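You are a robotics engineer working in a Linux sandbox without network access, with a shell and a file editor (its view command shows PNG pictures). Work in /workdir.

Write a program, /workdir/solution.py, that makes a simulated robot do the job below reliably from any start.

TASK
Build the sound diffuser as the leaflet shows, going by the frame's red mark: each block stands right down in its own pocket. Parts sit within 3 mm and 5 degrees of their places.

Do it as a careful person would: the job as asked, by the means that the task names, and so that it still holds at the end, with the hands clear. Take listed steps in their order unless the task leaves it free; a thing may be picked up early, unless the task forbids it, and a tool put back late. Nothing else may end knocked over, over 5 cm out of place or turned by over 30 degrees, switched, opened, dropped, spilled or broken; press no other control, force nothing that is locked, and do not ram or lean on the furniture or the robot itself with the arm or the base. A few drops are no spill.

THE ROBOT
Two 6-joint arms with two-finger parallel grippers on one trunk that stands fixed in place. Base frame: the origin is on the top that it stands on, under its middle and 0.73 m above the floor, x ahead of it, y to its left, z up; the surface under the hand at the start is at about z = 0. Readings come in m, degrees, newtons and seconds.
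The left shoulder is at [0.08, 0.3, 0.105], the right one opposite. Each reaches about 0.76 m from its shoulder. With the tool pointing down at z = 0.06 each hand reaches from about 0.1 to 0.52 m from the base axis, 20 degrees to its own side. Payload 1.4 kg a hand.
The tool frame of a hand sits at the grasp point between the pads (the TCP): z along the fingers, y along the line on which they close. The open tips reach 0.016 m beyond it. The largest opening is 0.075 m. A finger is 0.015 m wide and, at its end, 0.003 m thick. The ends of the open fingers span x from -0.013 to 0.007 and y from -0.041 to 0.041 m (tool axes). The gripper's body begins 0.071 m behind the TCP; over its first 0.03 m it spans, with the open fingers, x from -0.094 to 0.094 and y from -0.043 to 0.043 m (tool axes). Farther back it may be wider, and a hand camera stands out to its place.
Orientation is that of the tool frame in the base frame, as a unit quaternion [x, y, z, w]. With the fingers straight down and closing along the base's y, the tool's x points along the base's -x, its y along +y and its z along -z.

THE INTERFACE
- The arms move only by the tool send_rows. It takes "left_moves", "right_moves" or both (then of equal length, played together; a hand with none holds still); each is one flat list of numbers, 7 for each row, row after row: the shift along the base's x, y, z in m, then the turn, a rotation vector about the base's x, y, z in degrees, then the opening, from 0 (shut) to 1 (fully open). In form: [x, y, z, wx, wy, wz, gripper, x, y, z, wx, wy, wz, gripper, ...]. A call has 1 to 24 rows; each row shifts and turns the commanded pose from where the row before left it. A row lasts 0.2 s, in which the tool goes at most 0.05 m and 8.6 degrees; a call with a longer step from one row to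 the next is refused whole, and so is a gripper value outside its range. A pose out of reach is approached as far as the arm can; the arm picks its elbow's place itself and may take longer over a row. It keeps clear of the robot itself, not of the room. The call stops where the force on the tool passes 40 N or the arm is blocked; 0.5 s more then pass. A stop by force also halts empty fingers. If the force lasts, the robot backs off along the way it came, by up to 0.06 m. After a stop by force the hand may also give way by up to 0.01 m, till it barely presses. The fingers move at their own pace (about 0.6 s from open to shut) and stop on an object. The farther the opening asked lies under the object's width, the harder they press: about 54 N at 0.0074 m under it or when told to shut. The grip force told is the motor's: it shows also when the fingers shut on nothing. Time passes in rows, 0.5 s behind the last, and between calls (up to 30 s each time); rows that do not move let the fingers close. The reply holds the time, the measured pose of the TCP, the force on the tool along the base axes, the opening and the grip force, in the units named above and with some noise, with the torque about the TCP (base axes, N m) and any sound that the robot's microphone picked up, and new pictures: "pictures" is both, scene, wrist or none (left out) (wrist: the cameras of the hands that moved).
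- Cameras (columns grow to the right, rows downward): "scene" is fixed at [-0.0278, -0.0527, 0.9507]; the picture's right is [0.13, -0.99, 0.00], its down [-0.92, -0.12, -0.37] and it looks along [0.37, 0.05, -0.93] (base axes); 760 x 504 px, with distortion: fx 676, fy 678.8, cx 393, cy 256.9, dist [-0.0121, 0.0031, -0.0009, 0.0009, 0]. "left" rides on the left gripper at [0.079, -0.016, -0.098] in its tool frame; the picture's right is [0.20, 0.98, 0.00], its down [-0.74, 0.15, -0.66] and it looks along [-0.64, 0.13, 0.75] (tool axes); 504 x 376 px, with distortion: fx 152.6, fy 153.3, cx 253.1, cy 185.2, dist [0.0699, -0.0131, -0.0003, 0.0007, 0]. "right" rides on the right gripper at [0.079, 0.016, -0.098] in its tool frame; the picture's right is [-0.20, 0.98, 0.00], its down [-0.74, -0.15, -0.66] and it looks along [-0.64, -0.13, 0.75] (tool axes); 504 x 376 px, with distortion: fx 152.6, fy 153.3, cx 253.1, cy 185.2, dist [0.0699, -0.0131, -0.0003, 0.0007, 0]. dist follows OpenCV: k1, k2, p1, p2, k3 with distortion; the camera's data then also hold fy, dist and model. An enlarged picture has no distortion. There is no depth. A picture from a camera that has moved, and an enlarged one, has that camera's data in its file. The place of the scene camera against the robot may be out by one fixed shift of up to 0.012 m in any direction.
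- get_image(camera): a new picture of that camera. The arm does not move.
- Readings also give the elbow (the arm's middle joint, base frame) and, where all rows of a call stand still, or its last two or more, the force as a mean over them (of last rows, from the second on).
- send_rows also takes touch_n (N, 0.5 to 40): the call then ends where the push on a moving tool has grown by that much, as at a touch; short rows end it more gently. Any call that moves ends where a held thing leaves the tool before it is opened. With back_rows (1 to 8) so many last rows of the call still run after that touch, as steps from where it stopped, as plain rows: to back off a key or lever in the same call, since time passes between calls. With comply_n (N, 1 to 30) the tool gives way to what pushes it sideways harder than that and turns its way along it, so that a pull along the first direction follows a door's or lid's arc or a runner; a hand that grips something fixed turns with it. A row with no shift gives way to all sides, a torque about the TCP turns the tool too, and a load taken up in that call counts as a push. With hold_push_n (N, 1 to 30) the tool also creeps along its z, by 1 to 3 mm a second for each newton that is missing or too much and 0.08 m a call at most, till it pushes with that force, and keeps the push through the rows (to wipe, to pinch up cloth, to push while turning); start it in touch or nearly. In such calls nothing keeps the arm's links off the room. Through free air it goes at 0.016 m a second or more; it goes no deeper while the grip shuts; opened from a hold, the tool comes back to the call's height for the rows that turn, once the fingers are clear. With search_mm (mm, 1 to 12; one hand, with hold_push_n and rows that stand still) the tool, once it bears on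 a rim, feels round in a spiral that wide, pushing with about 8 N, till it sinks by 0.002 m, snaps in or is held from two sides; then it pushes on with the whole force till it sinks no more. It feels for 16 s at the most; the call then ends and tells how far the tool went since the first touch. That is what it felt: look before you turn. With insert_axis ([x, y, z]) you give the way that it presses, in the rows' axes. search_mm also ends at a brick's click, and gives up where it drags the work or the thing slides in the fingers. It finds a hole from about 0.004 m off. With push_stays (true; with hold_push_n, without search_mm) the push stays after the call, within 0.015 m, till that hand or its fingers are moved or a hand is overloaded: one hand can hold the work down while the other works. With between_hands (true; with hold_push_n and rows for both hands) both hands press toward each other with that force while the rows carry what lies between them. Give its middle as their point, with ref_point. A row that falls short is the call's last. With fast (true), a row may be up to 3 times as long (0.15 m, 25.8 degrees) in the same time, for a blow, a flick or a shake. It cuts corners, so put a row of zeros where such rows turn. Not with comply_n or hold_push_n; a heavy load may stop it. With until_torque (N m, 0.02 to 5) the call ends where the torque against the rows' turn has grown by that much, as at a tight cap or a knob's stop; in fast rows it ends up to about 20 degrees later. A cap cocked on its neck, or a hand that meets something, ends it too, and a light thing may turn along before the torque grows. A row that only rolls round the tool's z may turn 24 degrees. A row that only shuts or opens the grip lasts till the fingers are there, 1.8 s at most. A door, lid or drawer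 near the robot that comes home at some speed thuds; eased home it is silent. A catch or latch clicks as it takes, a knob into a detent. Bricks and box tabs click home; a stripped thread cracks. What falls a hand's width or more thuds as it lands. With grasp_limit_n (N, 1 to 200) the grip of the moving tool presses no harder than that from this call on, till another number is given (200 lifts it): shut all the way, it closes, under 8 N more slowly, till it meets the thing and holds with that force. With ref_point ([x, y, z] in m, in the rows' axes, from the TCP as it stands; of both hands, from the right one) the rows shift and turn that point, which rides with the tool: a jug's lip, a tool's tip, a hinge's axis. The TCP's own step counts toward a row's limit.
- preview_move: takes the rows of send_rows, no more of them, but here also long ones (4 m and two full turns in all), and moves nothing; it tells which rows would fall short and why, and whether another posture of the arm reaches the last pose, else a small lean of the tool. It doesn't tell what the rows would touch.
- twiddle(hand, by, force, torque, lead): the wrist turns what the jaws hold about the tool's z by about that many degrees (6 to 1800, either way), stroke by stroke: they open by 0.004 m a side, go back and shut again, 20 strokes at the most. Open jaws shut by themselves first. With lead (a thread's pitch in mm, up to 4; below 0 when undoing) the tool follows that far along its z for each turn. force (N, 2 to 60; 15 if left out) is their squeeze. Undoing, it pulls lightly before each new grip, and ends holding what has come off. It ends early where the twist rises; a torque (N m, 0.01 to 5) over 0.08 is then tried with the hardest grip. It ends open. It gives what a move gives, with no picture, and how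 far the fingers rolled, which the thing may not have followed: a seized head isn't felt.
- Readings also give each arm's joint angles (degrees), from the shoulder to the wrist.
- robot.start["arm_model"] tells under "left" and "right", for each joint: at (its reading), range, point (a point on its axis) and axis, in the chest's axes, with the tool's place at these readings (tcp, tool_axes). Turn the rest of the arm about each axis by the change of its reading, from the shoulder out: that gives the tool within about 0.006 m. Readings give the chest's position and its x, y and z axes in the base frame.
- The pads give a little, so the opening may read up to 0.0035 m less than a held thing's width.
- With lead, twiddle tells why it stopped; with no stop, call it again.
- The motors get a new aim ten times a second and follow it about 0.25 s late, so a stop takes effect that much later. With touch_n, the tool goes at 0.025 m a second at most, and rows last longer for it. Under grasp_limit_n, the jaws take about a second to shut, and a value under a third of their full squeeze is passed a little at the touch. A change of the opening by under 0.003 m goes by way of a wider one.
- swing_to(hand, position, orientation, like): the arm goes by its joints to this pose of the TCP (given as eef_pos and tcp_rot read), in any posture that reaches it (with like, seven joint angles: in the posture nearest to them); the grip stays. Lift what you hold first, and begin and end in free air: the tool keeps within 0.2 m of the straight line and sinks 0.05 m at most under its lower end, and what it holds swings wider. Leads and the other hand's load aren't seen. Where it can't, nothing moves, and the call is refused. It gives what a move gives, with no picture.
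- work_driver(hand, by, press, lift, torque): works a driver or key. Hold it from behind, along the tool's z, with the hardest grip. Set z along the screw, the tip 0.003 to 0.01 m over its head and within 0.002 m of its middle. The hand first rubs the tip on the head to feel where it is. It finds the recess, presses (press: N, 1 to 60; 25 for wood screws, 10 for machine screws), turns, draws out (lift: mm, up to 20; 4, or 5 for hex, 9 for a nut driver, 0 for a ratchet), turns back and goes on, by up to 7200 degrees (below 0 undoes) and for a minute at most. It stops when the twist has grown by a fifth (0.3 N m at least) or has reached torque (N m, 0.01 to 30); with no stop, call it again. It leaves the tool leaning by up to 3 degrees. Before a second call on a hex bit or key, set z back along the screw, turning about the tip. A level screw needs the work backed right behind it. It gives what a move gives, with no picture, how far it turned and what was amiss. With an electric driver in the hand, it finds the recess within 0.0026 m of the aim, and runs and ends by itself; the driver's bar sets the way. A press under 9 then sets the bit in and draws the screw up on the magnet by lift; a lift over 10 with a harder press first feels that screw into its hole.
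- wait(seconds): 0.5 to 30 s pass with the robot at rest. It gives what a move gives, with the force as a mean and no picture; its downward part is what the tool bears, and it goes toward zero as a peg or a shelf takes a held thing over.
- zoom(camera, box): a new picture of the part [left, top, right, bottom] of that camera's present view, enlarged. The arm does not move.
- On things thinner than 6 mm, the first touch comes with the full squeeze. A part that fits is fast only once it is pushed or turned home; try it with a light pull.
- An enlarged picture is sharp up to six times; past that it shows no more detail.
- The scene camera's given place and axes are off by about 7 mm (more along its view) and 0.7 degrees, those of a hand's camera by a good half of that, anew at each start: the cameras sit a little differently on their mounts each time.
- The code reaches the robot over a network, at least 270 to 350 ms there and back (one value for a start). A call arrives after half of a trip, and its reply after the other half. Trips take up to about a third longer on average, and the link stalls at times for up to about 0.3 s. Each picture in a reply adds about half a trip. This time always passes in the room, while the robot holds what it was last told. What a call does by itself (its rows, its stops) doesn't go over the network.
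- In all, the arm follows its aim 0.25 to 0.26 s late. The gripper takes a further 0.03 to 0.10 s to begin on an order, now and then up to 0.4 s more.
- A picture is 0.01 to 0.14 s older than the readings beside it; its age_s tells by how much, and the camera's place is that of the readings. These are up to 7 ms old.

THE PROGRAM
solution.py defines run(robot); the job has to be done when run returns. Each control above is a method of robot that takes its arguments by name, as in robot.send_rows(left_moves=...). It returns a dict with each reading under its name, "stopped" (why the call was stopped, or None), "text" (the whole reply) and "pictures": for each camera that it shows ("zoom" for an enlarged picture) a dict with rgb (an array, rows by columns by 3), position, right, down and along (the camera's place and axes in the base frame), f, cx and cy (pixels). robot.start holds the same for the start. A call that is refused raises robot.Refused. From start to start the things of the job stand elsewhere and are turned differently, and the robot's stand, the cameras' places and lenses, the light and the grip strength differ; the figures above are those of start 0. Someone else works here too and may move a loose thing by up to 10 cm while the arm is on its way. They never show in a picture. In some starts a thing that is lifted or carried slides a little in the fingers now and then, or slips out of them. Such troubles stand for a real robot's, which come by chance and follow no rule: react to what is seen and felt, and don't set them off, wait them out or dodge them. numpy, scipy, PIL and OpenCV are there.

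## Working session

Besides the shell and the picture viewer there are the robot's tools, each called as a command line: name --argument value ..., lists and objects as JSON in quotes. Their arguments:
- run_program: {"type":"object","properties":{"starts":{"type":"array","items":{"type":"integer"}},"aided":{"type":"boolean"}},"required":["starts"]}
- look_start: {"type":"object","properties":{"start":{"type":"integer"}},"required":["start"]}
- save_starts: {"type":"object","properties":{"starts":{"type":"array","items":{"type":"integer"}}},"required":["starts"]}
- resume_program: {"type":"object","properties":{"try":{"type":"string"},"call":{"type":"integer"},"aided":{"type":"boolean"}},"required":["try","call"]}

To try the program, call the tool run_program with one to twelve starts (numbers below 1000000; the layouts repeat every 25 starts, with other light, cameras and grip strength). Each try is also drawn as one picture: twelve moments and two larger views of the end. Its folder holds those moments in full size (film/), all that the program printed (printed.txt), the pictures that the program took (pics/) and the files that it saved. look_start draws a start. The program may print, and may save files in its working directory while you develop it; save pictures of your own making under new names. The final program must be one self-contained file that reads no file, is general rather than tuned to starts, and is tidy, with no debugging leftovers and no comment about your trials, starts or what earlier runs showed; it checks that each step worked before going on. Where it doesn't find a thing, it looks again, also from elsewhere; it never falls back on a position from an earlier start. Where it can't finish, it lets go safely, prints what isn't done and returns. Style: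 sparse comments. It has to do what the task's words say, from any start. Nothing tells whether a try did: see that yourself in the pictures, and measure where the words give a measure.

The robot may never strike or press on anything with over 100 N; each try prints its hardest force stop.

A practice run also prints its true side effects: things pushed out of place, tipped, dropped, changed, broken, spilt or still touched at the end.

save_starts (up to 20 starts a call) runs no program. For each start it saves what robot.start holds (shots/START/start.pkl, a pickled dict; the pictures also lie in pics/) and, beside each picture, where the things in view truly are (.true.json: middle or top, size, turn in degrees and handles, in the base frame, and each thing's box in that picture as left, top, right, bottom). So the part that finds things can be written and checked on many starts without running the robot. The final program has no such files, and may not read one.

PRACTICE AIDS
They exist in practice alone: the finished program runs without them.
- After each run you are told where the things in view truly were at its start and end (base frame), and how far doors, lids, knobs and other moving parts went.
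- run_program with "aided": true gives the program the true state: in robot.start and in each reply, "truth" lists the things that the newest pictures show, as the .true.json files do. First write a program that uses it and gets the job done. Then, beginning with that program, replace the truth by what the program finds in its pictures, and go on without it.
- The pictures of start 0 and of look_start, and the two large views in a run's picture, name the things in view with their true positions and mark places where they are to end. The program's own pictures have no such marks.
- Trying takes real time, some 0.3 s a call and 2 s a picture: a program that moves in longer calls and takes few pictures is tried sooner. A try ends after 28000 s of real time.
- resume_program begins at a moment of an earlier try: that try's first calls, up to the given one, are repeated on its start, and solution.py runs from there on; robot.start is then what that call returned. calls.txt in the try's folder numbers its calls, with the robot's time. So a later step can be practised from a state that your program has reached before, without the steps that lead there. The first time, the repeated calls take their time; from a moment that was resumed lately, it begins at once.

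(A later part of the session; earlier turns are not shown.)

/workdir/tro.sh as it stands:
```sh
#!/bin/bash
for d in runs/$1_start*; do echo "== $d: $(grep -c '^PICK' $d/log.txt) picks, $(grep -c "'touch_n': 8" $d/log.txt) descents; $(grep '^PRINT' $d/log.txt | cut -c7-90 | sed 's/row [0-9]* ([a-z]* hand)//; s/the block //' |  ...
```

run_program --starts '[146,147,128,136,139,124,107,117,104,134,171,172]' --aided true

```text
start 146: the program ran to its end; ended at 729 s after 463 calls; force stops 0; side effects: none; picture: runs/023_start146/film.png
truly, at the start (base frame, m): diffuser frame middle [0.314, -0.053, 0.016], turned -92.0 degrees; short block middle [0.069, -0.111, 0.015], turned 11.0 degrees; short block middle [0.151, -0.009, 0.015], turned -117.0 degrees; short block middle [0.521, 0.197, 0.015], turned 96.0 degrees; short block middle [0.474, 0.004, 0.015], turned -93.0 degrees; medium block middle [0.37, -0.255, 0.028], turned -116.0 degrees; medium block middle [0.284, -0.222, 0.028], turned -85.0 degrees; medium block middle [0.12, 0.089, 0.028], turned -144.0 degrees; medium block middle [0.287, -0.302, 0.028], turned -61.0 degrees; long block middle [0.441, -0.206, 0.04], turned -79.0 degrees; long block middle [0.313, 0.108, 0.04], turned -83.0 degrees; long block middle [0.3, 0.172, 0.04], turned -98.0 degrees; long block middle [0.394, -0.338, 0.04], turned 79.0 degrees; extra long block middle [0.459, -0.299, 0.053], turned -98.0 degrees; extra long block middle [0.217, -0.315, 0.053], turned -75.0 degrees; extra long block middle [0.473, 0.074, 0.053], turned 38.0 degrees
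truly, at the end (base frame, m): diffuser frame middle [0.314, -0.053, 0.016], turned -92.0 degrees; short block middle [0.385, -0.032, 0.033], turned -2.0 degrees; short block middle [0.335, -0.124, 0.033], turned 178.0 degrees; short block middle [0.293, 0.017, 0.033], turned 88.0 degrees; short block middle [0.244, -0.075, 0.033], turned -92.0 degrees; medium block middle [0.29, -0.076, 0.046], turned -92.0 degrees; medium block middle [0.382, -0.126, 0.046], turned -92.0 degrees; medium block middle [0.338, -0.031, 0.046], turned -92.0 degrees; medium block middle [0.247, 0.019, 0.046], turned -92.0 degrees; long block middle [0.245, -0.028, 0.058], turned -2.0 degrees; long block middle [0.387, 0.015, 0.058], turned -92.0 degrees; long block middle [0.337, -0.077, 0.058], turned -92.0 degrees; long block middle [0.289, -0.122, 0.058], turned 88.0 degrees; extra long block middle [0.384, -0.079, 0.071], turned -92.0 degrees; extra long block middle [0.292, -0.029, 0.071], turned -2.0 degrees; extra long block middle [0.242, -0.121, 0.071], turned -2.0 degrees
seated 16 calls 463 sim 728.7 real 1094 cpu 85 troubles []

start 147: the program ran to its end; ended at 836 s after 517 calls; force stops 0; side effects: none; picture: runs/023_start147/film.png
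truly, at the start (base frame, m): diffuser frame middle [0.346, -0.001, 0.016], turned -92.0 degrees; short block middle [0.124, -0.063, 0.015], turned -134.0 degrees; short block middle [0.157, 0.017, 0.015], turned -122.0 degrees; short block middle [0.575, 0.243, 0.015], turned -146.0 degrees; short block middle [0.38, 0.153, 0.015], turned -101.0 degrees; medium block middle [0.367, -0.182, 0.028], turned -93.0 degrees; medium block middle [0.266, -0.18, 0.028], turned -82.0 degrees; medium block middle [0.24, 0.247, 0.028], turned 6.0 degrees; medium block middle [0.306, -0.293, 0.028], turned -79.0 degrees; long block middle [0.459, -0.191, 0.04], turned -68.0 degrees; long block middle [0.29, 0.158, 0.04], turned -65.0 degrees; long block middle [0.303, 0.231, 0.04], turned -86.0 degrees; long block middle [0.379, -0.294, 0.04], turned -86.0 degrees; extra long block middle [0.46, -0.296, 0.053], turned -61.0 degrees; extra long block middle [0.118, -0.17, 0.053], turned -130.0 degrees; extra long block middle [0.461, 0.17, 0.053], turned -88.0 degrees
truly, at the end (base frame, m): diffuser frame middle [0.346, -0.001, 0.016], turned -92.0 degrees; short block middle [0.367, -0.072, 0.033], turned 178.0 degrees; short block middle [0.275, -0.023, 0.033], turned 178.0 degrees; short block middle [0.416, 0.02, 0.033], turned 179.0 degrees; short block middle [0.325, 0.07, 0.033], turned -92.0 degrees; medium block middle [0.414, -0.073, 0.046], turned -91.0 degrees; medium block middle [0.277, 0.071, 0.046], turned -1.0 degrees; medium block middle [0.37, 0.022, 0.046], turned -1.0 degrees; medium block middle [0.322, -0.024, 0.046], turned -92.0 degrees; long block middle [0.277, 0.024, 0.058], turned -2.0 degrees; long block middle [0.369, -0.025, 0.058],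 turned -92.0 degrees; long block middle [0.418, 0.067, 0.058], turned -92.0 degrees; long block middle [0.321, -0.071, 0.058], turned -1.0 degrees; extra long block middle [0.416, -0.027, 0.071], turned -2.0 degrees; extra long block middle [0.274, -0.069, 0.071], turned -92.0 degrees; extra long block middle [0.371, 0.068, 0.071], turned -92.0 degrees
seated 16 calls 517 sim 836.3 real 1228 cpu 112 troubles ['short block: a block is not where it was']

start 128: the program ran to its end; ended at 702 s after 471 calls; force stops 0; side effects: none; picture: runs/023_start128/film.png
truly, at the start (base frame, m): diffuser frame middle [0.369, 0.029, 0.016], turned -100.0 degrees; short block middle [0.193, -0.081, 0.015], turned 100.0 degrees; short block middle [0.124, 0.17, 0.015], turned -48.0 degrees; short block middle [0.556, 0.283, 0.015], turned 3.0 degrees; short block middle [0.381, 0.193, 0.015], turned -98.0 degrees; medium block middle [0.372, -0.139, 0.028], turned -65.0 degrees; medium block middle [0.268, -0.138, 0.028], turned -117.0 degrees; medium block middle [0.228, 0.272, 0.028], turned -71.0 degrees; medium block middle [0.246, -0.233, 0.028], turned -94.0 degrees; long block middle [0.47, -0.176, 0.04], turned -96.0 degrees; long block middle [0.289, 0.202, 0.04], turned -67.0 degrees; long block middle [0.331, 0.295, 0.04], turned 21.0 degrees; long block middle [0.376, -0.22, 0.04], turned -100.0 degrees; extra long block middle [0.442, -0.27, 0.053], turned -106.0 degrees; extra long block middle [0.127, -0.072, 0.053], turned 8.0 degrees; extra long block middle [0.454, 0.196, 0.053], turned -75.0 degrees
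truly, at the end (base frame, m): diffuser frame middle [0.368, 0.029, 0.016], turned -100.0 degrees; short block middle [0.38, -0.044, 0.033], turned 80.0 degrees; short block middle [0.295, 0.018, 0.033], turned -10.0 degrees; short block middle [0.357, 0.102, 0.033], turned -100.0 degrees; short block middle [0.442, 0.039, 0.033], turned -100.0 degrees; medium block middle [0.311, 0.11, 0.046], turned -10.0 degrees; medium block middle [0.342, 0.009, 0.046], turned -100.0 degrees; medium block middle [0.396, 0.047, 0.046], turned -100.0 degrees; medium block middle [0.426, -0.053, 0.046], turned -100.0 degrees; long block middle [0.304, 0.063, 0.058], turned -100.0 degrees; long block middle [0.387, 0.002, 0.058], turned -100.0 degrees; long block middle [0.45, 0.086, 0.058], turned -10.0 degrees; long block middle [0.333, -0.036, 0.058], turned -100.0 degrees; extra long block middle [0.349, 0.055, 0.071], turned -99.0 degrees; extra long block middle [0.404, 0.093, 0.071], turned 80.0 degrees; extra long block middle [0.288, -0.028, 0.071], turned -100.0 degrees
seated 16 calls 471 sim 702.3 real 1070 cpu 63 troubles []

start 136: the program ran to its end; ended at 481 s after 224 calls; force stops 0; side effects: none; picture: runs/023_start136/film.png
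truly, at the start (base frame, m): diffuser frame middle [0.327, -0.086, 0.016], turned -88.0 degrees; short block middle [0.147, -0.078, 0.015], turned -116.0 degrees; short block middle [0.104, 0.025, 0.015], turned -122.0 degrees; short block middle [0.572, 0.188, 0.015], turned -68.0 degrees; short block middle [0.368, 0.144, 0.015], turned -65.0 degrees; medium block middle [0.406, -0.258, 0.028], turned -89.0 degrees; medium block middle [0.306, -0.24, 0.028], turned -98.0 degrees; medium block middle [0.154, 0.144, 0.028], turned -76.0 degrees; medium block middle [0.341, -0.314, 0.028], turned -80.0 degrees; long block middle [0.476, -0.246, 0.04], turned -110.0 degrees; long block middle [0.294, 0.063, 0.04], turned -79.0 degrees; long block middle [0.294, 0.19, 0.04], turned -90.0 degrees; long block middle [0.294, -0.386, 0.04], turned 155.0 degrees; extra long block middle [0.454, -0.334, 0.053], turned -78.0 degrees; extra long block middle [0.188, -0.345, 0.053], turned -88.0 degrees; extra long block middle [0.462, 0.066, 0.053], turned 26.0 degrees
truly, at the end (base frame, m): diffuser frame middle [0.327, -0.086, 0.016], turned -88.0 degrees; short block middle [0.301, -0.016, 0.033], turned -177.0 degrees; short block middle [0.396, -0.06, 0.033], turned -178.0 degrees; short block middle [0.572, 0.188, 0.015], turned -68.0 degrees; short block middle [0.258, -0.112, 0.033], turned -88.0 degrees; medium block middle [0.406, -0.258, 0.028], turned -89.0 degrees; medium block middle [0.306, -0.24, 0.028], turned -98.0 degrees; medium block middle [0.154, 0.144, 0.028], turned -76.0 degrees; medium block middle [0.341, -0.314, 0.028], turned -80.0 degrees; long block middle [0.476, -0.246, 0.04], turned -110.0 degrees; long block middle [0.294, 0.063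, 0.04], turned -79.0 degrees; long block middle [0.294, 0.19, 0.04], turned -90.0 degrees; long block middle [0.294, -0.386, 0.04], turned 155.0 degrees; extra long block middle [0.454, -0.334, 0.053], turned -78.0 degrees; extra long block middle [0.188, -0.345, 0.053], turned -88.0 degrees; extra long block middle [0.133, -0.023, 0.053], turned -30.0 degrees
seated 3 calls 224 sim 480.8 real 688 cpu 43 troubles ['Not in their pockets: short, medium, medium, medium, m']

start 139: the program ran to its end; ended at 847 s after 521 calls; force stops 0; side effects: none; picture: runs/023_start139/film.png
truly, at the start (base frame, m): diffuser frame middle [0.343, -0.004, 0.016], turned -87.0 degrees; short block middle [0.184, -0.159, 0.015], turned -24.0 degrees; short block middle [0.179, 0.001, 0.015], turned -42.0 degrees; short block middle [0.542, 0.247, 0.015], turned -9.0 degrees; short block middle [0.348, 0.153, 0.015], turned -85.0 degrees; medium block middle [0.365, -0.17, 0.028], turned -77.0 degrees; medium block middle [0.187, -0.085, 0.028], turned -92.0 degrees; medium block middle [0.192, 0.197, 0.028], turned 167.0 degrees; medium block middle [0.256, -0.165, 0.028], turned -84.0 degrees; long block middle [0.465, -0.209, 0.04], turned -115.0 degrees; long block middle [0.285, 0.16, 0.04], turned -86.0 degrees; long block middle [0.303, 0.27, 0.04], turned -91.0 degrees; long block middle [0.398, -0.297, 0.04], turned -178.0 degrees; extra long block middle [0.481, -0.296, 0.053], turned 127.0 degrees; extra long block middle [0.221, -0.257, 0.053], turned -85.0 degrees; extra long block middle [0.456, 0.157, 0.053], turned -96.0 degrees
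truly, at the end (base frame, m): diffuser frame middle [0.343, -0.004, 0.016], turned -87.0 degrees; short block middle [0.37, -0.073, 0.033], turned -88.0 degrees; short block middle [0.317, 0.065, 0.033], turned 3.0 degrees; short block middle [0.274, -0.031, 0.033], turned 3.0 degrees; short block middle [0.413, 0.022, 0.033], turned -87.0 degrees; medium block middle [0.416, -0.071, 0.046], turned -87.0 degrees; medium block middle [0.321, -0.029, 0.046], turned -87.0 degrees; medium block middle [0.366, 0.02, 0.046], turned -177.0 degrees; medium block middle [0.27, 0.063, 0.046], turned 3.0 degrees; long block middle [0.323, -0.076, 0.058], turned -87.0 degrees; long block middle [0.41, 0.069, 0.058], turned -88.0 degrees; long block middle [0.367, -0.027, 0.058], turned -88.0 degrees; long block middle [0.272, 0.016, 0.058], turned -87.0 degrees; extra long block middle [0.414, -0.025, 0.071], turned 3.0 degrees; extra long block middle [0.276, -0.078, 0.071], turned -87.0 degrees; extra long block middle [0.319, 0.018, 0.071], turned -88.0 degrees
seated 16 calls 521 sim 847.2 real 1183 cpu 83 troubles ['extra long block: stopped in row 10 (right hand): the ']

start 124: the program ran to its end; ended at 882 s after 320 calls; force stops 0; side effects: none; picture: runs/023_start124/film.png
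truly, at the start (base frame, m): diffuser frame middle [0.324, -0.073, 0.016], turned -91.0 degrees; short block middle [0.168, -0.086, 0.015], turned -52.0 degrees; short block middle [0.122, 0.039, 0.015], turned -164.0 degrees; short block middle [0.556, 0.169, 0.015], turned 145.0 degrees; short block middle [0.398, 0.104, 0.015], turned -71.0 degrees; medium block middle [0.369, -0.242, 0.028], turned -113.0 degrees; medium block middle [0.267, -0.236, 0.028], turned -123.0 degrees; medium block middle [0.112, 0.127, 0.028], turned -68.0 degrees; medium block middle [0.291, -0.337, 0.028], turned -103.0 degrees; long block middle [0.439, -0.234, 0.04], turned -16.0 degrees; long block middle [0.303, 0.09, 0.04], turned -76.0 degrees; long block middle [0.271, 0.176, 0.04], turned -97.0 degrees; long block middle [0.37, -0.31, 0.04], turned -88.0 degrees; extra long block middle [0.45, -0.358, 0.053], turned -101.0 degrees; extra long block middle [0.199, -0.315, 0.053], turned -117.0 degrees; extra long block middle [0.47, 0.108, 0.053], turned -83.0 degrees
truly, at the end (base frame, m): diffuser frame middle [0.324, -0.073, 0.016], turned -91.0 degrees; short block middle [0.168, -0.086, 0.015], turned -52.0 degrees; short block middle [0.302, -0.003, 0.033], turned 179.0 degrees; short block middle [0.254, -0.095, 0.033], turned 89.0 degrees; short block middle [0.395, -0.051, 0.033], turned -91.0 degrees; medium block middle [0.369, -0.242, 0.028], turned -113.0 degrees; medium block middle [0.267, -0.236, 0.028], turned -123.0 degrees; medium block middle [0.112, 0.127, 0.028], turned -68.0 degrees; medium block middle [0.291, -0.337, 0.028], turned -103.0 degrees; long block middle [0.439, -0.234, 0.04], turned -16.0 degrees; long block middle [0.303,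 0.09, 0.04], turned -76.0 degrees; long block middle [0.271, 0.176, 0.04], turned -97.0 degrees; long block middle [0.37, -0.31, 0.04], turned -88.0 degrees; extra long block middle [0.45, -0.358, 0.053], turned -101.0 degrees; extra long block middle [0.199, -0.315, 0.053], turned -117.0 degrees; extra long block middle [0.471, 0.11, 0.053], turned -81.0 degrees
seated 3 calls 320 sim 881.3 real 1088 cpu 132 troubles ['Not in their pockets: short, medium, medium, medium, m']

start 107: the program ran to its end; ended at 664 s after 423 calls; force stops 0; side effects: none; picture: runs/023_start107/film.png
truly, at the start (base frame, m): diffuser frame middle [0.335, 0.029, 0.016], turned -88.0 degrees; short block middle [0.174, -0.022, 0.015], turned 136.0 degrees; short block middle [0.263, 0.223, 0.015], turned -80.0 degrees; short block middle [0.518, 0.302, 0.015], turned -178.0 degrees; short block middle [0.368, 0.231, 0.015], turned -78.0 degrees; medium block middle [0.394, -0.162, 0.028], turned -60.0 degrees; medium block middle [0.294, -0.141, 0.028], turned -127.0 degrees; medium block middle [0.19, 0.311, 0.028], turned 110.0 degrees; medium block middle [0.306, -0.228, 0.028], turned -94.0 degrees; long block middle [0.468, -0.115, 0.04], turned -94.0 degrees; long block middle [0.175, 0.112, 0.04], turned -86.0 degrees; long block middle [0.312, 0.31, 0.04], turned 27.0 degrees; long block middle [0.379, -0.277, 0.04], turned -166.0 degrees; extra long block middle [0.478, -0.252, 0.053], turned -96.0 degrees; extra long block middle [0.204, -0.222, 0.053], turned -89.0 degrees; extra long block middle [0.457, 0.204, 0.053], turned -68.0 degrees
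truly, at the end (base frame, m): diffuser frame middle [0.335, 0.029, 0.016], turned -88.0 degrees; short block middle [0.361, -0.041, 0.033], turned 92.0 degrees; short block middle [0.405, 0.055, 0.033], turned -88.0 degrees; short block middle [0.266, 0.003, 0.033], turned -179.0 degrees; short block middle [0.31, 0.098, 0.033], turned -88.0 degrees; medium block middle [0.263, 0.097, 0.046], turned 2.0 degrees; medium block middle [0.408, -0.039, 0.046], turned -88.0 degrees; medium block middle [0.313, 0.005, 0.046], turned 2.0 degrees; medium block middle [0.358, 0.053, 0.046], turned -88.0 degrees; long block middle [0.314, -0.042, 0.058], turned -88.0 degrees; long block middle [0.265, 0.05, 0.058], turned -88.0 degrees; long block middle [0.403, 0.101, 0.058], turned 2.0 degrees; long block middle [0.359, 0.007, 0.058], turned -88.0 degrees; extra long block middle [0.406, 0.008, 0.071], turned -88.0 degrees; extra long block middle [0.268, -0.043, 0.071], turned -88.0 degrees; extra long block middle [0.356, 0.1, 0.071], turned -88.0 degrees
seated 16 calls 423 sim 663.8 real 997 cpu 59 troubles ['long block: a block is not where it was']

start 117: the program ran to its end; ended at 667 s after 412 calls; force stops 0; side effects: none; picture: runs/023_start117/film.png
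truly, at the start (base frame, m): diffuser frame middle [0.319, -0.066, 0.016], turned -90.0 degrees; short block middle [0.215, -0.217, 0.015], turned 22.0 degrees; short block middle [0.154, -0.021, 0.015], turned -85.0 degrees; short block middle [0.491, 0.193, 0.015], turned -92.0 degrees; short block middle [0.368, 0.088, 0.015], turned -89.0 degrees; medium block middle [0.463, -0.142, 0.028], turned -98.0 degrees; medium block middle [0.164, -0.142, 0.028], turned -120.0 degrees; medium block middle [0.118, 0.154, 0.028], turned -55.0 degrees; medium block middle [0.301, -0.223, 0.028], turned -79.0 degrees; long block middle [0.471, -0.27, 0.04], turned -90.0 degrees; long block middle [0.294, 0.102, 0.04], turned -105.0 degrees; long block middle [0.304, 0.192, 0.04], turned -102.0 degrees; long block middle [0.375, -0.303, 0.04], turned -103.0 degrees; extra long block middle [0.428, -0.375, 0.053], turned -86.0 degrees; extra long block middle [0.217, -0.325, 0.053], turned -76.0 degrees; extra long block middle [0.448, 0.084, 0.053], turned -140.0 degrees
truly, at the end (base frame, m): diffuser frame middle [0.319, -0.066, 0.016], turned -90.0 degrees; short block middle [0.39, -0.043, 0.033], turned -1.0 degrees; short block middle [0.249, -0.089, 0.033], turned -90.0 degrees; short block middle [0.296, 0.004, 0.033], turned -90.0 degrees; short block middle [0.343, -0.137, 0.033], turned -90.0 degrees; medium block middle [0.343, -0.043, 0.046], turned -90.0 degrees; medium block middle [0.249, 0.004, 0.046], turned -90.0 degrees; medium block middle [0.389, -0.136, 0.046], turned 180.0 degrees; medium block middle [0.296, -0.089, 0.046], turned -90.0 degrees; long block middle [0.249, -0.042, 0.058], turned 0.0 degrees; long block middle [0.389, 0.004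, 0.058], turned -90.0 degrees; long block middle [0.343, -0.089, 0.058], turned -90.0 degrees; long block middle [0.296, -0.136, 0.058], turned -90.0 degrees; extra long block middle [0.249, -0.136, 0.071], turned 0.0 degrees; extra long block middle [0.389, -0.09, 0.071], turned 0.0 degrees; extra long block middle [0.296, -0.043, 0.071], turned 180.0 degrees
seated 16 calls 412 sim 666.6 real 990 cpu 61 troubles []

start 104: the program ran to its end; ended at 647 s after 411 calls; force stops 0; side effects: none; picture: runs/023_start104/film.png
truly, at the start (base frame, m): diffuser frame middle [0.323, -0.07, 0.016], turned -90.0 degrees; short block middle [0.168, -0.228, 0.015], turned -81.0 degrees; short block middle [0.107, 0.029, 0.015], turned -116.0 degrees; short block middle [0.496, 0.184, 0.015], turned -98.0 degrees; short block middle [0.387, 0.088, 0.015], turned -85.0 degrees; medium block middle [0.366, -0.234, 0.028], turned -93.0 degrees; medium block middle [0.256, -0.227, 0.028], turned -76.0 degrees; medium block middle [0.105, 0.118, 0.028], turned -90.0 degrees; medium block middle [0.274, -0.303, 0.028], turned -45.0 degrees; long block middle [0.444, -0.258, 0.04], turned 158.0 degrees; long block middle [0.31, 0.107, 0.04], turned -85.0 degrees; long block middle [0.281, 0.193, 0.04], turned -99.0 degrees; long block middle [0.388, -0.385, 0.04], turned 138.0 degrees; extra long block middle [0.467, -0.335, 0.053], turned -94.0 degrees; extra long block middle [0.172, -0.332, 0.053], turned -84.0 degrees; extra long block middle [0.458, 0.08, 0.053], turned 142.0 degrees
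truly, at the end (base frame, m): diffuser frame middle [0.323, -0.07, 0.016], turned -90.0 degrees; short block middle [0.393, -0.047, 0.033], turned -90.0 degrees; short block middle [0.3, 0.0, 0.033], turned 179.0 degrees; short block middle [0.253, -0.094, 0.033], turned -180.0 degrees; short block middle [0.346, -0.14, 0.033], turned -90.0 degrees; medium block middle [0.393, -0.14, 0.046], turned -90.0 degrees; medium block middle [0.253, 0.0, 0.046], turned 0.0 degrees; medium block middle [0.346, -0.046, 0.046], turned -90.0 degrees; medium block middle [0.3, -0.093, 0.046], turned 0.0 degrees; long block middle [0.3, -0.14, 0.058], turned 180.0 degrees; long block middle [0.393, 0.0, 0.058], turned -90.0 degrees; long block middle [0.347, -0.093, 0.058], turned -90.0 degrees; long block middle [0.252, -0.047, 0.058], turned -180.0 degrees; extra long block middle [0.393, -0.093, 0.071], turned -90.0 degrees; extra long block middle [0.253, -0.14, 0.071], turned 0.0 degrees; extra long block middle [0.299, -0.047, 0.071], turned 180.0 degrees
seated 16 calls 411 sim 647.1 real 982 cpu 65 troubles []

start 134: the program ran to its end; ended at 751 s after 476 calls; force stops 0; side effects: none; picture: runs/023_start134/film.png
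truly, at the start (base frame, m): diffuser frame middle [0.351, 0.03, 0.016], turned -86.0 degrees; short block middle [0.089, -0.087, 0.015], turned -3.0 degrees; short block middle [0.154, 0.121, 0.015], turned -117.0 degrees; short block middle [0.466, 0.291, 0.015], turned -85.0 degrees; short block middle [0.396, 0.187, 0.015], turned -81.0 degrees; medium block middle [0.381, -0.126, 0.028], turned -106.0 degrees; medium block middle [0.263, -0.126, 0.028], turned -83.0 degrees; medium block middle [0.147, 0.208, 0.028], turned 95.0 degrees; medium block middle [0.312, -0.22, 0.028], turned -65.0 degrees; long block middle [0.466, -0.182, 0.04], turned -93.0 degrees; long block middle [0.295, 0.191, 0.04], turned -83.0 degrees; long block middle [0.312, 0.302, 0.04], turned -110.0 degrees; long block middle [0.38, -0.233, 0.04], turned -100.0 degrees; extra long block middle [0.464, -0.244, 0.053], turned -77.0 degrees; extra long block middle [0.227, -0.249, 0.053], turned -117.0 degrees; extra long block middle [0.465, 0.213, 0.053], turned -96.0 degrees
truly, at the end (base frame, m): diffuser frame middle [0.351, 0.03, 0.016], turned -86.0 degrees; short block middle [0.283, 0.002, 0.033], turned 3.0 degrees; short block middle [0.419, 0.058, 0.033], turned -86.0 degrees; short block middle [0.323, 0.098, 0.033], turned -86.0 degrees; short block middle [0.379, -0.039, 0.033], turned -86.0 degrees; medium block middle [0.425, -0.035, 0.046], turned -86.0 degrees; medium block middle [0.373, 0.054, 0.046], turned -86.0 degrees; medium block middle [0.33, 0.005, 0.046], turned 94.0 degrees; medium block middle [0.276, 0.096, 0.046], turned 4.0 degrees; long block middle [0.376, 0.008, 0.058], turned -86.0 degrees; long block middle [0.417, 0.104, 0.058], turned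 -87.0 degrees; long block middle [0.28, 0.049, 0.058], turned -177.0 degrees; long block middle [0.332, -0.042, 0.058], turned -86.0 degrees; extra long block middle [0.422, 0.011, 0.071], turned -86.0 degrees; extra long block middle [0.285, -0.045, 0.071], turned -86.0 degrees; extra long block middle [0.326, 0.052, 0.071], turned -87.0 degrees
seated 16 calls 476 sim 750.5 real 1073 cpu 74 troubles ['extra long block: stopped in row 7 (right hand): the h']

start 171: the program ran to its end; ended at 558 s after 365 calls; force stops 0; side effects: none; picture: runs/023_start171/film.png
truly, at the start (base frame, m): diffuser frame middle [0.314, -0.053, 0.016], turned -92.0 degrees; short block middle [0.069, -0.111, 0.015], turned 11.0 degrees; short block middle [0.151, -0.009, 0.015], turned -117.0 degrees; short block middle [0.521, 0.197, 0.015], turned 96.0 degrees; short block middle [0.474, 0.004, 0.015], turned -93.0 degrees; medium block middle [0.37, -0.255, 0.028], turned -116.0 degrees; medium block middle [0.284, -0.222, 0.028], turned -85.0 degrees; medium block middle [0.12, 0.089, 0.028], turned -144.0 degrees; medium block middle [0.287, -0.302, 0.028], turned -61.0 degrees; long block middle [0.441, -0.206, 0.04], turned -79.0 degrees; long block middle [0.313, 0.108, 0.04], turned -83.0 degrees; long block middle [0.3, 0.172, 0.04], turned -98.0 degrees; long block middle [0.394, -0.338, 0.04], turned 79.0 degrees; extra long block middle [0.459, -0.299, 0.053], turned -98.0 degrees; extra long block middle [0.217, -0.315, 0.053], turned -75.0 degrees; extra long block middle [0.473, 0.074, 0.053], turned 38.0 degrees
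truly, at the end (base frame, m): diffuser frame middle [0.314, -0.053, 0.016], turned -92.0 degrees; short block middle [0.385, -0.033, 0.033], turned -2.0 degrees; short block middle [0.335, -0.124, 0.033], turned 178.0 degrees; short block middle [0.202, 0.132, 0.021], turned 42.0 degrees; short block middle [0.244, -0.074, 0.033], turned -91.0 degrees; medium block middle [0.37, -0.255, 0.028], turned -116.0 degrees; medium block middle [0.284, -0.222, 0.028], turned -85.0 degrees; medium block middle [0.12, 0.089, 0.028], turned -144.0 degrees; medium block middle [0.287, -0.302, 0.028], turned -61.0 degrees; long block middle [0.441, -0.206, 0.04], turned -79.0 degrees; long block middle [0.313, 0.108, 0.04], turned -83.0 degrees; long block middle [0.3, 0.172, 0.04], turned -98.0 degrees; long block middle [0.394, -0.338, 0.04], turned 79.0 degrees; extra long block middle [0.459, -0.299, 0.053], turned -98.0 degrees; extra long block middle [0.217, -0.315, 0.053], turned -75.0 degrees; extra long block middle [0.473, 0.074, 0.053], turned 38.0 degrees
seated 3 calls 365 sim 558.3 real 820 cpu 69 troubles ['Not in their pockets: short, medium, medium, medium, m']

start 172: the program ran to its end; ended at 827 s after 485 calls; force stops 0; side effects: none; picture: runs/023_start172/film.png
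truly, at the start (base frame, m): diffuser frame middle [0.346, -0.001, 0.016], turned -92.0 degrees; short block middle [0.124, -0.063, 0.015], turned -134.0 degrees; short block middle [0.157, 0.017, 0.015], turned -122.0 degrees; short block middle [0.575, 0.243, 0.015], turned -146.0 degrees; short block middle [0.38, 0.153, 0.015], turned -101.0 degrees; medium block middle [0.367, -0.182, 0.028], turned -93.0 degrees; medium block middle [0.266, -0.18, 0.028], turned -82.0 degrees; medium block middle [0.24, 0.247, 0.028], turned 6.0 degrees; medium block middle [0.306, -0.293, 0.028], turned -79.0 degrees; long block middle [0.459, -0.191, 0.04], turned -68.0 degrees; long block middle [0.29, 0.158, 0.04], turned -65.0 degrees; long block middle [0.303, 0.231, 0.04], turned -86.0 degrees; long block middle [0.379, -0.294, 0.04], turned -86.0 degrees; extra long block middle [0.46, -0.296, 0.053], turned -61.0 degrees; extra long block middle [0.118, -0.17, 0.053], turned -130.0 degrees; extra long block middle [0.461, 0.17, 0.053], turned -88.0 degrees
truly, at the end (base frame, m): diffuser frame middle [0.346, -0.001, 0.016], turned -92.0 degrees; short block middle [0.368, -0.072, 0.033], turned 179.0 degrees; short block middle [0.325, 0.07, 0.033], turned -92.0 degrees; short block middle [0.417, 0.021, 0.033], turned 178.0 degrees; short block middle [0.275, -0.022, 0.033], turned -2.0 degrees; medium block middle [0.414, -0.073, 0.046], turned -92.0 degrees; medium block middle [0.322, -0.024, 0.046], turned -2.0 degrees; medium block middle [0.37, 0.022, 0.046], turned -2.0 degrees; medium block middle [0.277, 0.071, 0.046], turned -91.0 degrees; long block middle [0.276, 0.024, 0.058], turned -1.0 degrees; long block middle [0.368, -0.025, 0.058],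 turned -92.0 degrees; long block middle [0.418, 0.067, 0.058], turned -92.0 degrees; long block middle [0.32, -0.07, 0.058], turned -2.0 degrees; extra long block middle [0.415, -0.026, 0.071], turned -2.0 degrees; extra long block middle [0.274, -0.069, 0.071], turned -92.0 degrees; extra long block middle [0.323, 0.023, 0.071], turned -92.0 degrees
seated 16 calls 485 sim 827.0 real 1183 cpu 74 troubles ['short block: it has slid in the fingers']
```

```bash
cd /workdir && ./tro.sh 023; for s in 136 124 171; do echo "=== $s"; grep "^PICK\|^PRINT\|^DETOUR\|   detour\|^SLID\|^PLACE\|hold_push\|^FOUND" runs/023_start$s/log.txt | cut -c1-210 | tail -75; done
```

```text
== runs/023_start104: 16 picks, 16 descents; 1 All sixteen blocks stand in their pockets.;
== runs/023_start107: 17 picks, 18 descents; 1 long block: a block is not where it was;1 All sixteen blocks stand in their pockets.;
== runs/023_start117: 16 picks, 19 descents; 1 All sixteen blocks stand in their pockets.;
== runs/023_start124: 3 picks, 5 descents; 1 Not in their pockets: short, medium, medium, medium, medium, long, long, long, long,;
== runs/023_start128: 18 picks, 18 descents; 1 All sixteen blocks stand in their pockets.;
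== runs/023_start134: 18 picks, 17 descents; 1 extra long block: stopped in : the held thing left the tool; the c;1 All sixteen blocks stand in their pockets.;
== runs/023_start136: 9 picks, 3 descents; 1 Not in their pockets: short, medium, medium, medium, medium, long, long, long, long,;
== runs/023_start139: 21 picks, 16 descents; 1 extra long block: stopped in : the held thing left the tool; the;1 All sixteen blocks stand in their pockets.;
== runs/023_start146: 18 picks, 19 descents; 1 All sixteen blocks stand in their pockets.;
== runs/023_start147: 20 picks, 18 descents; 1 short block: a block is not where it was;1 All sixteen blocks stand in their pockets.;
== runs/023_start171: 17 picks, 4 descents; 1 Not in their pockets: short, medium, medium, medium, medium, long, long, long, long,;
== runs/023_start172: 19 picks, 16 descents; 1 short block: it has slid in the fingers;1 All sixteen blocks stand in their pockets.;
=== 136
FOUND 15 faint [[187.0, -345.0, 52.0]] leaflets [[519.0, -69.0], [455.0, 453.0]]
FOUND 15 faint [[185.0, -344.0, 52.0]] leaflets [[519.0, -69.0], [455.0, 453.0]]
FOUND 16 faint [] leaflets [[519.0, -69.0], [455.0, 453.0]]
PICK right b3 [100.0, 27.0, 15.0] lean 0 q [81.0, 23.0, 97.0, 59.0, 2.0, 21.0] cost 0.2 cpu 18
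PLACE (0, 1) q [34.0, 41.0, 65.0, 73.0, 2.0, 30.0] cost 1.7
PICK right b1 [143.0, -78.0, 14.0] lean 0 q [79.0, -2.0, 127.0, 54.0, 2.0, -77.0] cost 0.2 cpu 20
PLACE (2, 0) q [55.0, 31.0, 82.0, 67.0, 2.0, -40.0] cost 1.7
PICK left b2 [364.0, 148.0, 15.0] lean 10 q [-28.0, 17.0, 105.0, 49.0, 6.0, 36.0] cost 1.7 cpu 23
PLACE (3, 2) q [-65.0, 43.0, 61.0, 66.0, 5.0, 22.0] cost 2.1
DETOUR [('b0', [569.0, 192.0, 15.0])]
   detour b14
PICK left b14 [459.0, 69.0, 53.0] lean 20 q [-29.0, 35.0, 63.0, 64.0, 12.0, 33.0] cost 0.2 cpu 32
PLACE [131.0, -20.0, 52.0] q [-75.0, 5.0, 104.0, 56.0, 15.0, 43.0] cost 0.0
DETOUR [('b0', [569.0, 192.0, 15.0])]
   detour b0
PICK left b0 [569.0, 192.0, 15.0] lean 47 q [-23.0, 41.0, 75.0, 41.0, -44.0, -59.0] cost 1.8 cpu 33
SLIDE to [450.0, 160.0, 15.0]
  #144 t291 l 25 {'hold_push_n': 4, 'insert_axis': [0, 0, -1]}  tcp [571.0, 187.0, 44.0] miss [10.1, -1.4, -2.3] F [1.2, 0.4, 4.6] gap 0.0 
  #145 t293 l 7 {'hold_push_n': 4, 'insert_axis': [0, 0, -1]}  tcp [528.0, 182.0, 27.0] miss [-8.3, 3.3, -16.3] F [-1.7, 1.6, 0.7] gap 0.0 
SLID False [532.0, 184.0, 15.0]
FOUND 16 faint [] leaflets [[519.0, -69.0], [455.0, 453.0]]
DETOUR [('b0', [570.0, 192.0, 15.0])]
   detour b0
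PICK left b0 [570.0, 192.0, 15.0] lean 47 q [-23.0, 41.0, 74.0, 41.0, -44.0, -59.0] cost 1.9 cpu 36
SLIDE to [450.0, 160.0, 15.0]
  #163 t338 l 25 {'hold_push_n': 4, 'insert_axis': [0, 0, -1]}  tcp [571.0, 187.0, 44.0] miss [12.6, -1.3, -2.6] F [0.6, -0.5, 4.3] gap 0.0 
  #164 t340 l 7 {'hold_push_n': 4, 'insert_axis': [0, 0, -1]}  tcp [528.0, 180.0, 28.0] miss [-8.4, 1.3, -15.9] F [-0.7, 0.7, 0.6] gap 0.0 
SLID False [535.0, 184.0, 15.0]
FOUND 16 faint [] leaflets [[519.0, -69.0], [455.0, 453.0]]
DETOUR [('b0', [570.0, 193.0, 15.0])]
   detour b0
PICK left b0 [570.0, 193.0, 15.0] lean 47 q [-23.0, 40.0, 75.0, 41.0, -44.0, -59.0] cost 1.8 cpu 38
SLIDE to [450.0, 160.0, 15.0]
  #182 t380 l 25 {'hold_push_n': 4, 'insert_axis': [0, 0, -1]}  tcp [573.0, 190.0, 45.0] miss [12.3, -0.8, -1.6] F [0.4, -0.8, 5.1] gap 0.0 
  #183 t382 l 7 {'hold_push_n': 4, 'insert_axis': [0, 0, -1]}  tcp [543.0, 184.0, 44.0] miss [4.6, 3.2, -0.5] F [0.8, -1.7, 5.0] gap 0.0 
  #184 t384 l 7 {'hold_push_n': 4, 'insert_axis': [0, 0, -1]}  tcp [502.0, 176.0, 16.0] miss [-2.2, 5.1, -29.1] F [3.3, -0.6, 2.8] gap 0.0 
SLID False [512.0, 179.0, 15.0]
FOUND 16 faint [] leaflets [[519.0, -69.0], [455.0, 453.0]]
DETOUR [('b0', [570.0, 191.0, 15.0])]
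   detour b0
PICK left b0 [570.0, 191.0, 15.0] lean 47 q [-23.0, 40.0, 75.0, 41.0, -44.0, -59.0] cost 1.9 cpu 40
SLIDE to [450.0, 160.0, 15.0]
  #197 t411 l 25 {'hold_push_n': 4, 'insert_axis': [0, 0, -1]}  tcp [570.0, 187.0, 45.0] miss [11.7, -2.1, -0.8] F [0.1, -0.6, 5.0] gap 0.0 
  #198 t413 l 7 {'hold_push_n': 4, 'insert_axis': [0, 0, -1]}  tcp [530.0, 180.0, 31.0] miss [-6.3, 2.2, -13.8] F [-0.7, 0.9, 0.9] gap 0.0 
  #199 t415 l 7 {'hold_push_n': 4, 'insert_axis': [0, 0, -1]}  tcp [506.0, 173.0, 15.0] miss [4.3, 3.9, -30.0] F [4.1, 0.0, 2.9] gap 0.0 
SLID False [517.0, 176.0, 15.0]
FOUND 16 faint [] leaflets [[519.0, -69.0], [455.0, 453.0]]
DETOUR [('b0', [570.0, 193.0, 15.0])]
   detour b0
PICK left b0 [570.0, 193.0, 15.0] lean 47 q [-23.0, 40.0, 75.0, 41.0, -44.0, -59.0] cost 1.8 cpu 42
SLIDE to [450.0, 160.0, 15.0]
  #214 t456 l 25 {'hold_push_n': 4, 'insert_axis': [0, 0, -1]}  tcp [571.0, 187.0, 45.0] miss [11.8, -0.5, -1.6] F [0.2, -0.3, 5.1] gap 0.0 
  #215 t458 l 7 {'hold_push_n': 4, 'insert_axis': [0, 0, -1]}  tcp [527.0, 180.0, 30.0] miss [-9.3, 1.6, -15.1] F [1.4, -0.1, -0.1] gap 0.0 
SLID False [534.0, 184.0, 15.0]
FOUND 16 faint [] leaflets [[519.0, -69.0], [455.0, 453.0]]
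PRINT Not in their pockets: short, medium, medium, medium, medium, long, long, long, long, extra long, extra long, extra long, extra long
=== 124
FOUND 13 faint [[375.0, 183.0, 52.0], [122.0, 38.0, 15.0]] leaflets [[501.0, -157.0], [458.0, 451.0]]
FOUND 14 faint [[120.0, 38.0, 15.0]] leaflets [[501.0, -157.0], [458.0, 451.0]]
FOUND 15 faint [] leaflets [[501.0, -157.0], [458.0, 451.0]]
FOUND 15 faint [] leaflets [[501.0, -157.0], [458.0, 451.0]]
FOUND 15 faint [] leaflets [[501.0, -157.0], [458.0, 451.0]]
FOUND 15 faint [] leaflets [[501.0, -157.0], [458.0, 451.0]]
FOUND 15 faint [] leaflets [[501.0, -157.0], [458.0, 451.0]]
FOUND 15 faint [] leaflets [[501.0, -157.0], [458.0, 451.0]]
FOUND 15 faint [] leaflets [[501.0, -157.0], [458.0, 451.0]]
FOUND 15 faint [] leaflets [[501.0, -157.0], [458.0, 451.0]]
FOUND 15 faint [] leaflets [[501.0, -157.0], [458.0, 451.0]]
FOUND 15 faint [] leaflets [[501.0, -157.0], [458.0, 451.0]]
FOUND 15 faint [[167.0, -86.0, 15.0]] leaflets [[501.0, -157.0], [458.0, 451.0]]
FOUND 15 faint [] leaflets [[501.0, -157.0], [458.0, 451.0]]
FOUND 15 faint [] leaflets [[501.0, -157.0], [458.0, 451.0]]
FOUND 15 faint [] leaflets [[501.0, -157.0], [458.0, 451.0]]
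FOUND 15 faint [] leaflets [[501.0, -157.0], [458.0, 451.0]]
FOUND 15 faint [] leaflets [[501.0, -157.0], [458.0, 451.0]]
FOUND 15 faint [] leaflets [[501.0, -157.0], [458.0, 451.0]]
FOUND 15 faint [] leaflets [[501.0, -157.0], [458.0, 451.0]]
FOUND 15 faint [] leaflets [[501.0, -157.0], [458.0, 451.0]]
FOUND 15 faint [] leaflets [[501.0, -157.0], [458.0, 451.0]]
FOUND 15 faint [] leaflets [[501.0, -157.0], [458.0, 451.0]]
FOUND 15 faint [] leaflets [[501.0, -157.0], [458.0, 451.0]]
FOUND 15 faint [] leaflets [[501.0, -157.0], [458.0, 451.0]]
FOUND 15 faint [] leaflets [[501.0, -157.0], [458.0, 451.0]]
FOUND 15 faint [] leaflets [[501.0, -157.0], [458.0, 451.0]]
FOUND 15 faint [] leaflets [[501.0, -157.0], [458.0, 451.0]]
FOUND 15 faint [] leaflets [[501.0, -157.0], [458.0, 451.0]]
FOUND 15 faint [] leaflets [[501.0, -157.0], [458.0, 451.0]]
FOUND 15 faint [] leaflets [[501.0, -157.0], [458.0, 451.0]]
FOUND 15 faint [] leaflets [[501.0, -157.0], [458.0, 451.0]]
FOUND 15 faint [] leaflets [[501.0, -157.0], [458.0, 451.0]]
FOUND 15 faint [] leaflets [[501.0, -157.0], [458.0, 451.0]]
FOUND 15 faint [] leaflets [[501.0, -157.0], [458.0, 451.0]]
FOUND 15 faint [] leaflets [[501.0, -157.0], [458.0, 451.0]]
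FOUND 15 faint [] leaflets [[501.0, -157.0], [458.0, 451.0]]
FOUND 15 faint [] leaflets [[501.0, -157.0], [458.0, 451.0]]
FOUND 15 faint [] leaflets [[501.0, -157.0], [458.0, 451.0]]
FOUND 15 faint [] leaflets [[501.0, -157.0], [458.0, 451.0]]
FOUND 15 faint [] leaflets [[501.0, -157.0], [458.0, 451.0]]
FOUND 15 faint [] leaflets [[501.0, -157.0], [458.0, 451.0]]
FOUND 15 faint [] leaflets [[501.0, -157.0], [458.0, 451.0]]
FOUND 15 faint [] leaflets [[501.0, -157.0], [458.0, 451.0]]
FOUND 15 faint [] leaflets [[501.0, -157.0], [458.0, 451.0]]
FOUND 15 faint [] leaflets [[501.0, -157.0], [458.0, 451.0]]
FOUND 15 faint [] leaflets [[501.0, -157.0], [458.0, 451.0]]
FOUND 15 faint [] leaflets [[501.0, -157.0], [458.0, 451.0]]
FOUND 15 faint [] leaflets [[501.0, -157.0], [458.0, 451.0]]
FOUND 15 faint [] leaflets [[501.0, -157.0], [458.0, 451.0]]
FOUND 15 faint [] leaflets [[501.0, -157.0], [458.0, 451.0]]
FOUND 15 faint [] leaflets [[501.0, -157.0], [458.0, 451.0]]
FOUND 15 faint [] leaflets [[501.0, -157.0], [458.0, 451.0]]
FOUND 15 faint [] leaflets [[501.0, -157.0], [458.0, 451.0]]
FOUND 15 faint [] leaflets [[501.0, -157.0], [458.0, 451.0]]
FOUND 15 faint [] leaflets [[501.0, -157.0], [458.0, 451.0]]
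FOUND 15 faint [] leaflets [[501.0, -157.0], [458.0, 451.0]]
FOUND 15 faint [] leaflets [[501.0, -157.0], [458.0, 451.0]]
FOUND 15 faint [] leaflets [[501.0, -157.0], [458.0, 451.0]]
FOUND 15 faint [] leaflets [[501.0, -157.0], [458.0, 451.0]]
FOUND 15 faint [] leaflets [[501.0, -157.0], [458.0, 451.0]]
FOUND 15 faint [] leaflets [[501.0, -157.0], [458.0, 451.0]]
FOUND 15 faint [] leaflets [[501.0, -157.0], [458.0, 451.0]]
FOUND 15 faint [] leaflets [[501.0, -157.0], [458.0, 451.0]]
FOUND 15 faint [] leaflets [[501.0, -157.0], [458.0, 451.0]]
PICK right b2 [121.0, 37.0, 15.0] lean 0 q [82.0, 26.0, 93.0, 62.0, -0.0, -26.0] cost 0.2 cpu 118
PLACE (2, 0) q [53.0, 34.0, 76.0, 71.0, -0.0, -37.0] cost 1.7
PICK left b1 [557.0, 170.0, 15.0] lean 20 q [-14.0, 45.0, 62.0, 51.0, 6.0, 16.0] cost 0.8 cpu 122
PLACE (3, 2) q [-64.0, 28.0, 86.0, 46.0, 8.0, 22.0] cost 2.5
PICK left b3 [398.0, 104.0, 14.0] lean 20 q [-34.0, 20.0, 101.0, 44.0, -17.0, -54.0] cost 3.4 cpu 127
PLACE (0, 1) q [-50.0, 41.0, 64.0, 59.0, -16.0, -50.0] cost 1.5
PRINT Not in their pockets: short, medium, medium, medium, medium, long, long, long, long, extra long, extra long, extra long, extra long
=== 171
FOUND 14 faint [[395.0, -337.0, 40.0]] leaflets [[526.0, -69.0], [467.0, 448.0]]
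FOUND 15 faint [] leaflets [[526.0, -69.0], [467.0, 448.0]]
FOUND 15 faint [] leaflets [[526.0, -69.0], [467.0, 448.0]]
FOUND 15 faint [[219.0, -315.0, 52.0]] leaflets [[526.0, -69.0], [467.0, 448.0]]
FOUND 16 faint [] leaflets [[526.0, -69.0], [467.0, 448.0]]
PICK right b2 [72.0, -109.0, 15.0] lean 0 q [76.0, -11.0, 136.0, 55.0, -1.0, 65.0] cost 0.2 cpu 24
PLACE (0, 1) q [36.0, 44.0, 61.0, 75.0, -1.0, 38.0] cost 1.7
PICK right b3 [155.0, -6.0, 15.0] lean 0 q [71.0, 19.0, 104.0, 57.0, -1.0, 9.0] cost 0.2 cpu 27
PLACE (1, 3) q [29.0, 21.0, 96.0, 63.0, -1.0, 31.0] cost 1.7
PICK right b0 [484.0, 5.0, 15.0] lean 30 q [31.0, 49.0, 57.0, 58.0, -26.0, -56.0] cost 2.1 cpu 29
PLACE (3, 2) q [43.0, -7.0, 130.0, 36.0, -21.0, -41.0] cost 1.8
DETOUR [('b1', [527.0, 197.0, 15.0])]
   detour b15
PICK left b15 [453.0, 163.0, 53.0] lean 10 q [-18.0, 32.0, 68.0, 73.0, -5.0, -39.0] cost 0.0 cpu 44
PLACE [130.0, -27.0, 53.0] q [-76.0, 12.0, 95.0, 67.0, -7.0, -51.0] cost 0.0
DETOUR [('b1', [527.0, 197.0, 15.0])]
   detour b1
PICK left b1 [527.0, 197.0, 15.0] lean 34 q [-13.0, 21.0, 104.0, 19.0, 7.0, 29.0] cost 1.0 cpu 47
SLIDE to [430.0, 172.0, 15.0]
  #151 t284 l 25 {'hold_push_n': 4, 'insert_axis': [0, 0, -1]}  tcp [528.0, 194.0, 48.0] miss [10.1, -2.4, -1.7] F [-1.7, -0.4, 5.1] gap 0.0 
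  #152 t286 l 7 {'hold_push_n': 4, 'insert_axis': [0, 0, -1]}  tcp [507.0, 186.0, 47.0] miss [13.4, 0.2, -0.7] F [4.6, -0.3, 3.0] gap 0.0 
  #153 t288 l 7 {'hold_push_n': 4, 'insert_axis': [0, 0, -1]}  tcp [455.0, 180.0, 28.0] miss [-4.8, 2.2, -19.1] F [-1.2, 0.8, 0.5] gap 0.0 
SLID False [455.0, 181.0, 15.0]
FOUND 16 faint [] leaflets [[526.0, -69.0], [467.0, 448.0]]
DETOUR [('b1', [484.0, 188.0, 21.0])]
   detour b1
PICK left b1 [484.0, 188.0, 21.0] lean 115 q [-17.0, 26.0, 95.0, 38.0, -11.0, -31.0] cost 2.3 cpu 50
PLACE [210.0, 132.0, 21.0] q [-47.0, -23.0, 146.0, 33.0, 1.0, -5.0] cost 0.3
DETOUR [('b1', [209.0, 133.0, 21.0])]
   detour b1
PICK left b1 [209.0, 133.0, 21.0] lean 100 q [-48.0, -8.0, 133.0, 46.0, 1.0, -5.0] cost 0.0 cpu 52
PLACE [210.0, 132.0, 21.0] q [-47.0, -8.0, 133.0, 46.0, 0.0, -5.0] cost 0.3
DETOUR [('b1', [211.0, 133.0, 21.0])]
   detour b1
PICK left b1 [211.0, 133.0, 21.0] lean 100 q [-47.0, -8.0, 133.0, 46.0, 0.0, -5.0] cost 0.0 cpu 54
PLACE [210.0, 132.0, 21.0] q [-47.0, -8.0, 133.0, 46.0, 1.0, -5.0] cost 0.3
DETOUR [('b1', [208.0, 133.0, 21.0])]
   detour b1
PICK left b1 [208.0, 133.0, 21.0] lean 100 q [-48.0, -8.0, 133.0, 46.0, 0.0, -5.0] cost 0.0 cpu 55
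PLACE [210.0, 132.0, 21.0] q [-47.0, -8.0, 133.0, 46.0, 0.0, -5.0] cost 0.3
DETOUR [('b1', [209.0, 134.0, 21.0])]
   detour b1
PICK left b1 [209.0, 134.0, 21.0] lean 100 q [-47.0, -8.0, 133.0, 46.0, 0.0, -5.0] cost 0.0 cpu 57
PLACE [210.0, 132.0, 21.0] q [-47.0, -8.0, 133.0, 46.0, 0.0, -5.0] cost 0.3
DETOUR [('b1', [210.0, 133.0, 21.0])]
   detour b1
PICK left b1 [210.0, 133.0, 21.0] lean 100 q [-47.0, -8.0, 133.0, 46.0, 0.0, -5.0] cost 0.0 cpu 59
PLACE [210.0, 132.0, 21.0] q [-47.0, -8.0, 133.0, 46.0, 0.0, -5.0] cost 0.3
DETOUR [('b1', [209.0, 134.0, 21.0])]
   detour b1
PICK left b1 [209.0, 134.0, 21.0] lean 100 q [-48.0, -8.0, 133.0, 46.0, 0.0, -5.0] cost 0.0 cpu 60
PLACE [210.0, 132.0, 21.0] q [-47.0, -8.0, 133.0, 46.0, 0.0, -5.0] cost 0.3
DETOUR [('b1', [209.0, 133.0, 21.0])]
   detour b1
PICK left b1 [209.0, 133.0, 21.0] lean 100 q [-48.0, -8.0, 133.0, 46.0, 0.0, -5.0] cost 0.0 cpu 62
PLACE [210.0, 132.0, 21.0] q [-48.0, -8.0, 133.0, 46.0, 0.0, -5.0] cost 0.3
DETOUR [('b1', [209.0, 134.0, 21.0])]
   detour b1
PICK left b1 [209.0, 134.0, 21.0] lean 100 q [-47.0, -8.0, 133.0, 46.0, 0.0, -5.0] cost 0.0 cpu 63
PLACE [210.0, 132.0, 21.0] q [-48.0, -8.0, 133.0, 46.0, 0.0, -5.0] cost 0.3
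DETOUR [('b1', [210.0, 134.0, 21.0])]
   detour b1
PICK left b1 [210.0, 134.0, 21.0] lean 100 q [-47.0, -8.0, 133.0, 46.0, 0.0, -5.0] cost 0.0 cpu 65
PLACE [210.0, 132.0, 21.0] q [-48.0, -8.0, 133.0, 46.0, 0.0, -5.0] cost 0.3
DETOUR [('b1', [208.0, 134.0, 21.0])]
   detour b1
PICK left b1 [208.0, 134.0, 21.0] lean 100 q [-48.0, -9.0, 133.0, 46.0, 0.0, -5.0] cost 0.0 cpu 67
PLACE [210.0, 133.0, 21.0] q [-48.0, -8.0, 133.0, 46.0, 0.0, -5.0] cost 0.3
DETOUR [('b1', [209.0, 133.0, 21.0])]
   detour b1
PICK left b1 [209.0, 133.0, 21.0] lean 100 q [-48.0, -8.0, 133.0, 46.0, 0.0, -5.0] cost 0.0 cpu 68
PLACE [210.0, 132.0, 21.0] q [-48.0, -8.0, 133.0, 46.0, 0.0, -5.0] cost 0.3
PRINT Not in their pockets: short, medium, medium, medium, medium, long, long, long, long, extra long, extra long, extra long, extra long
```

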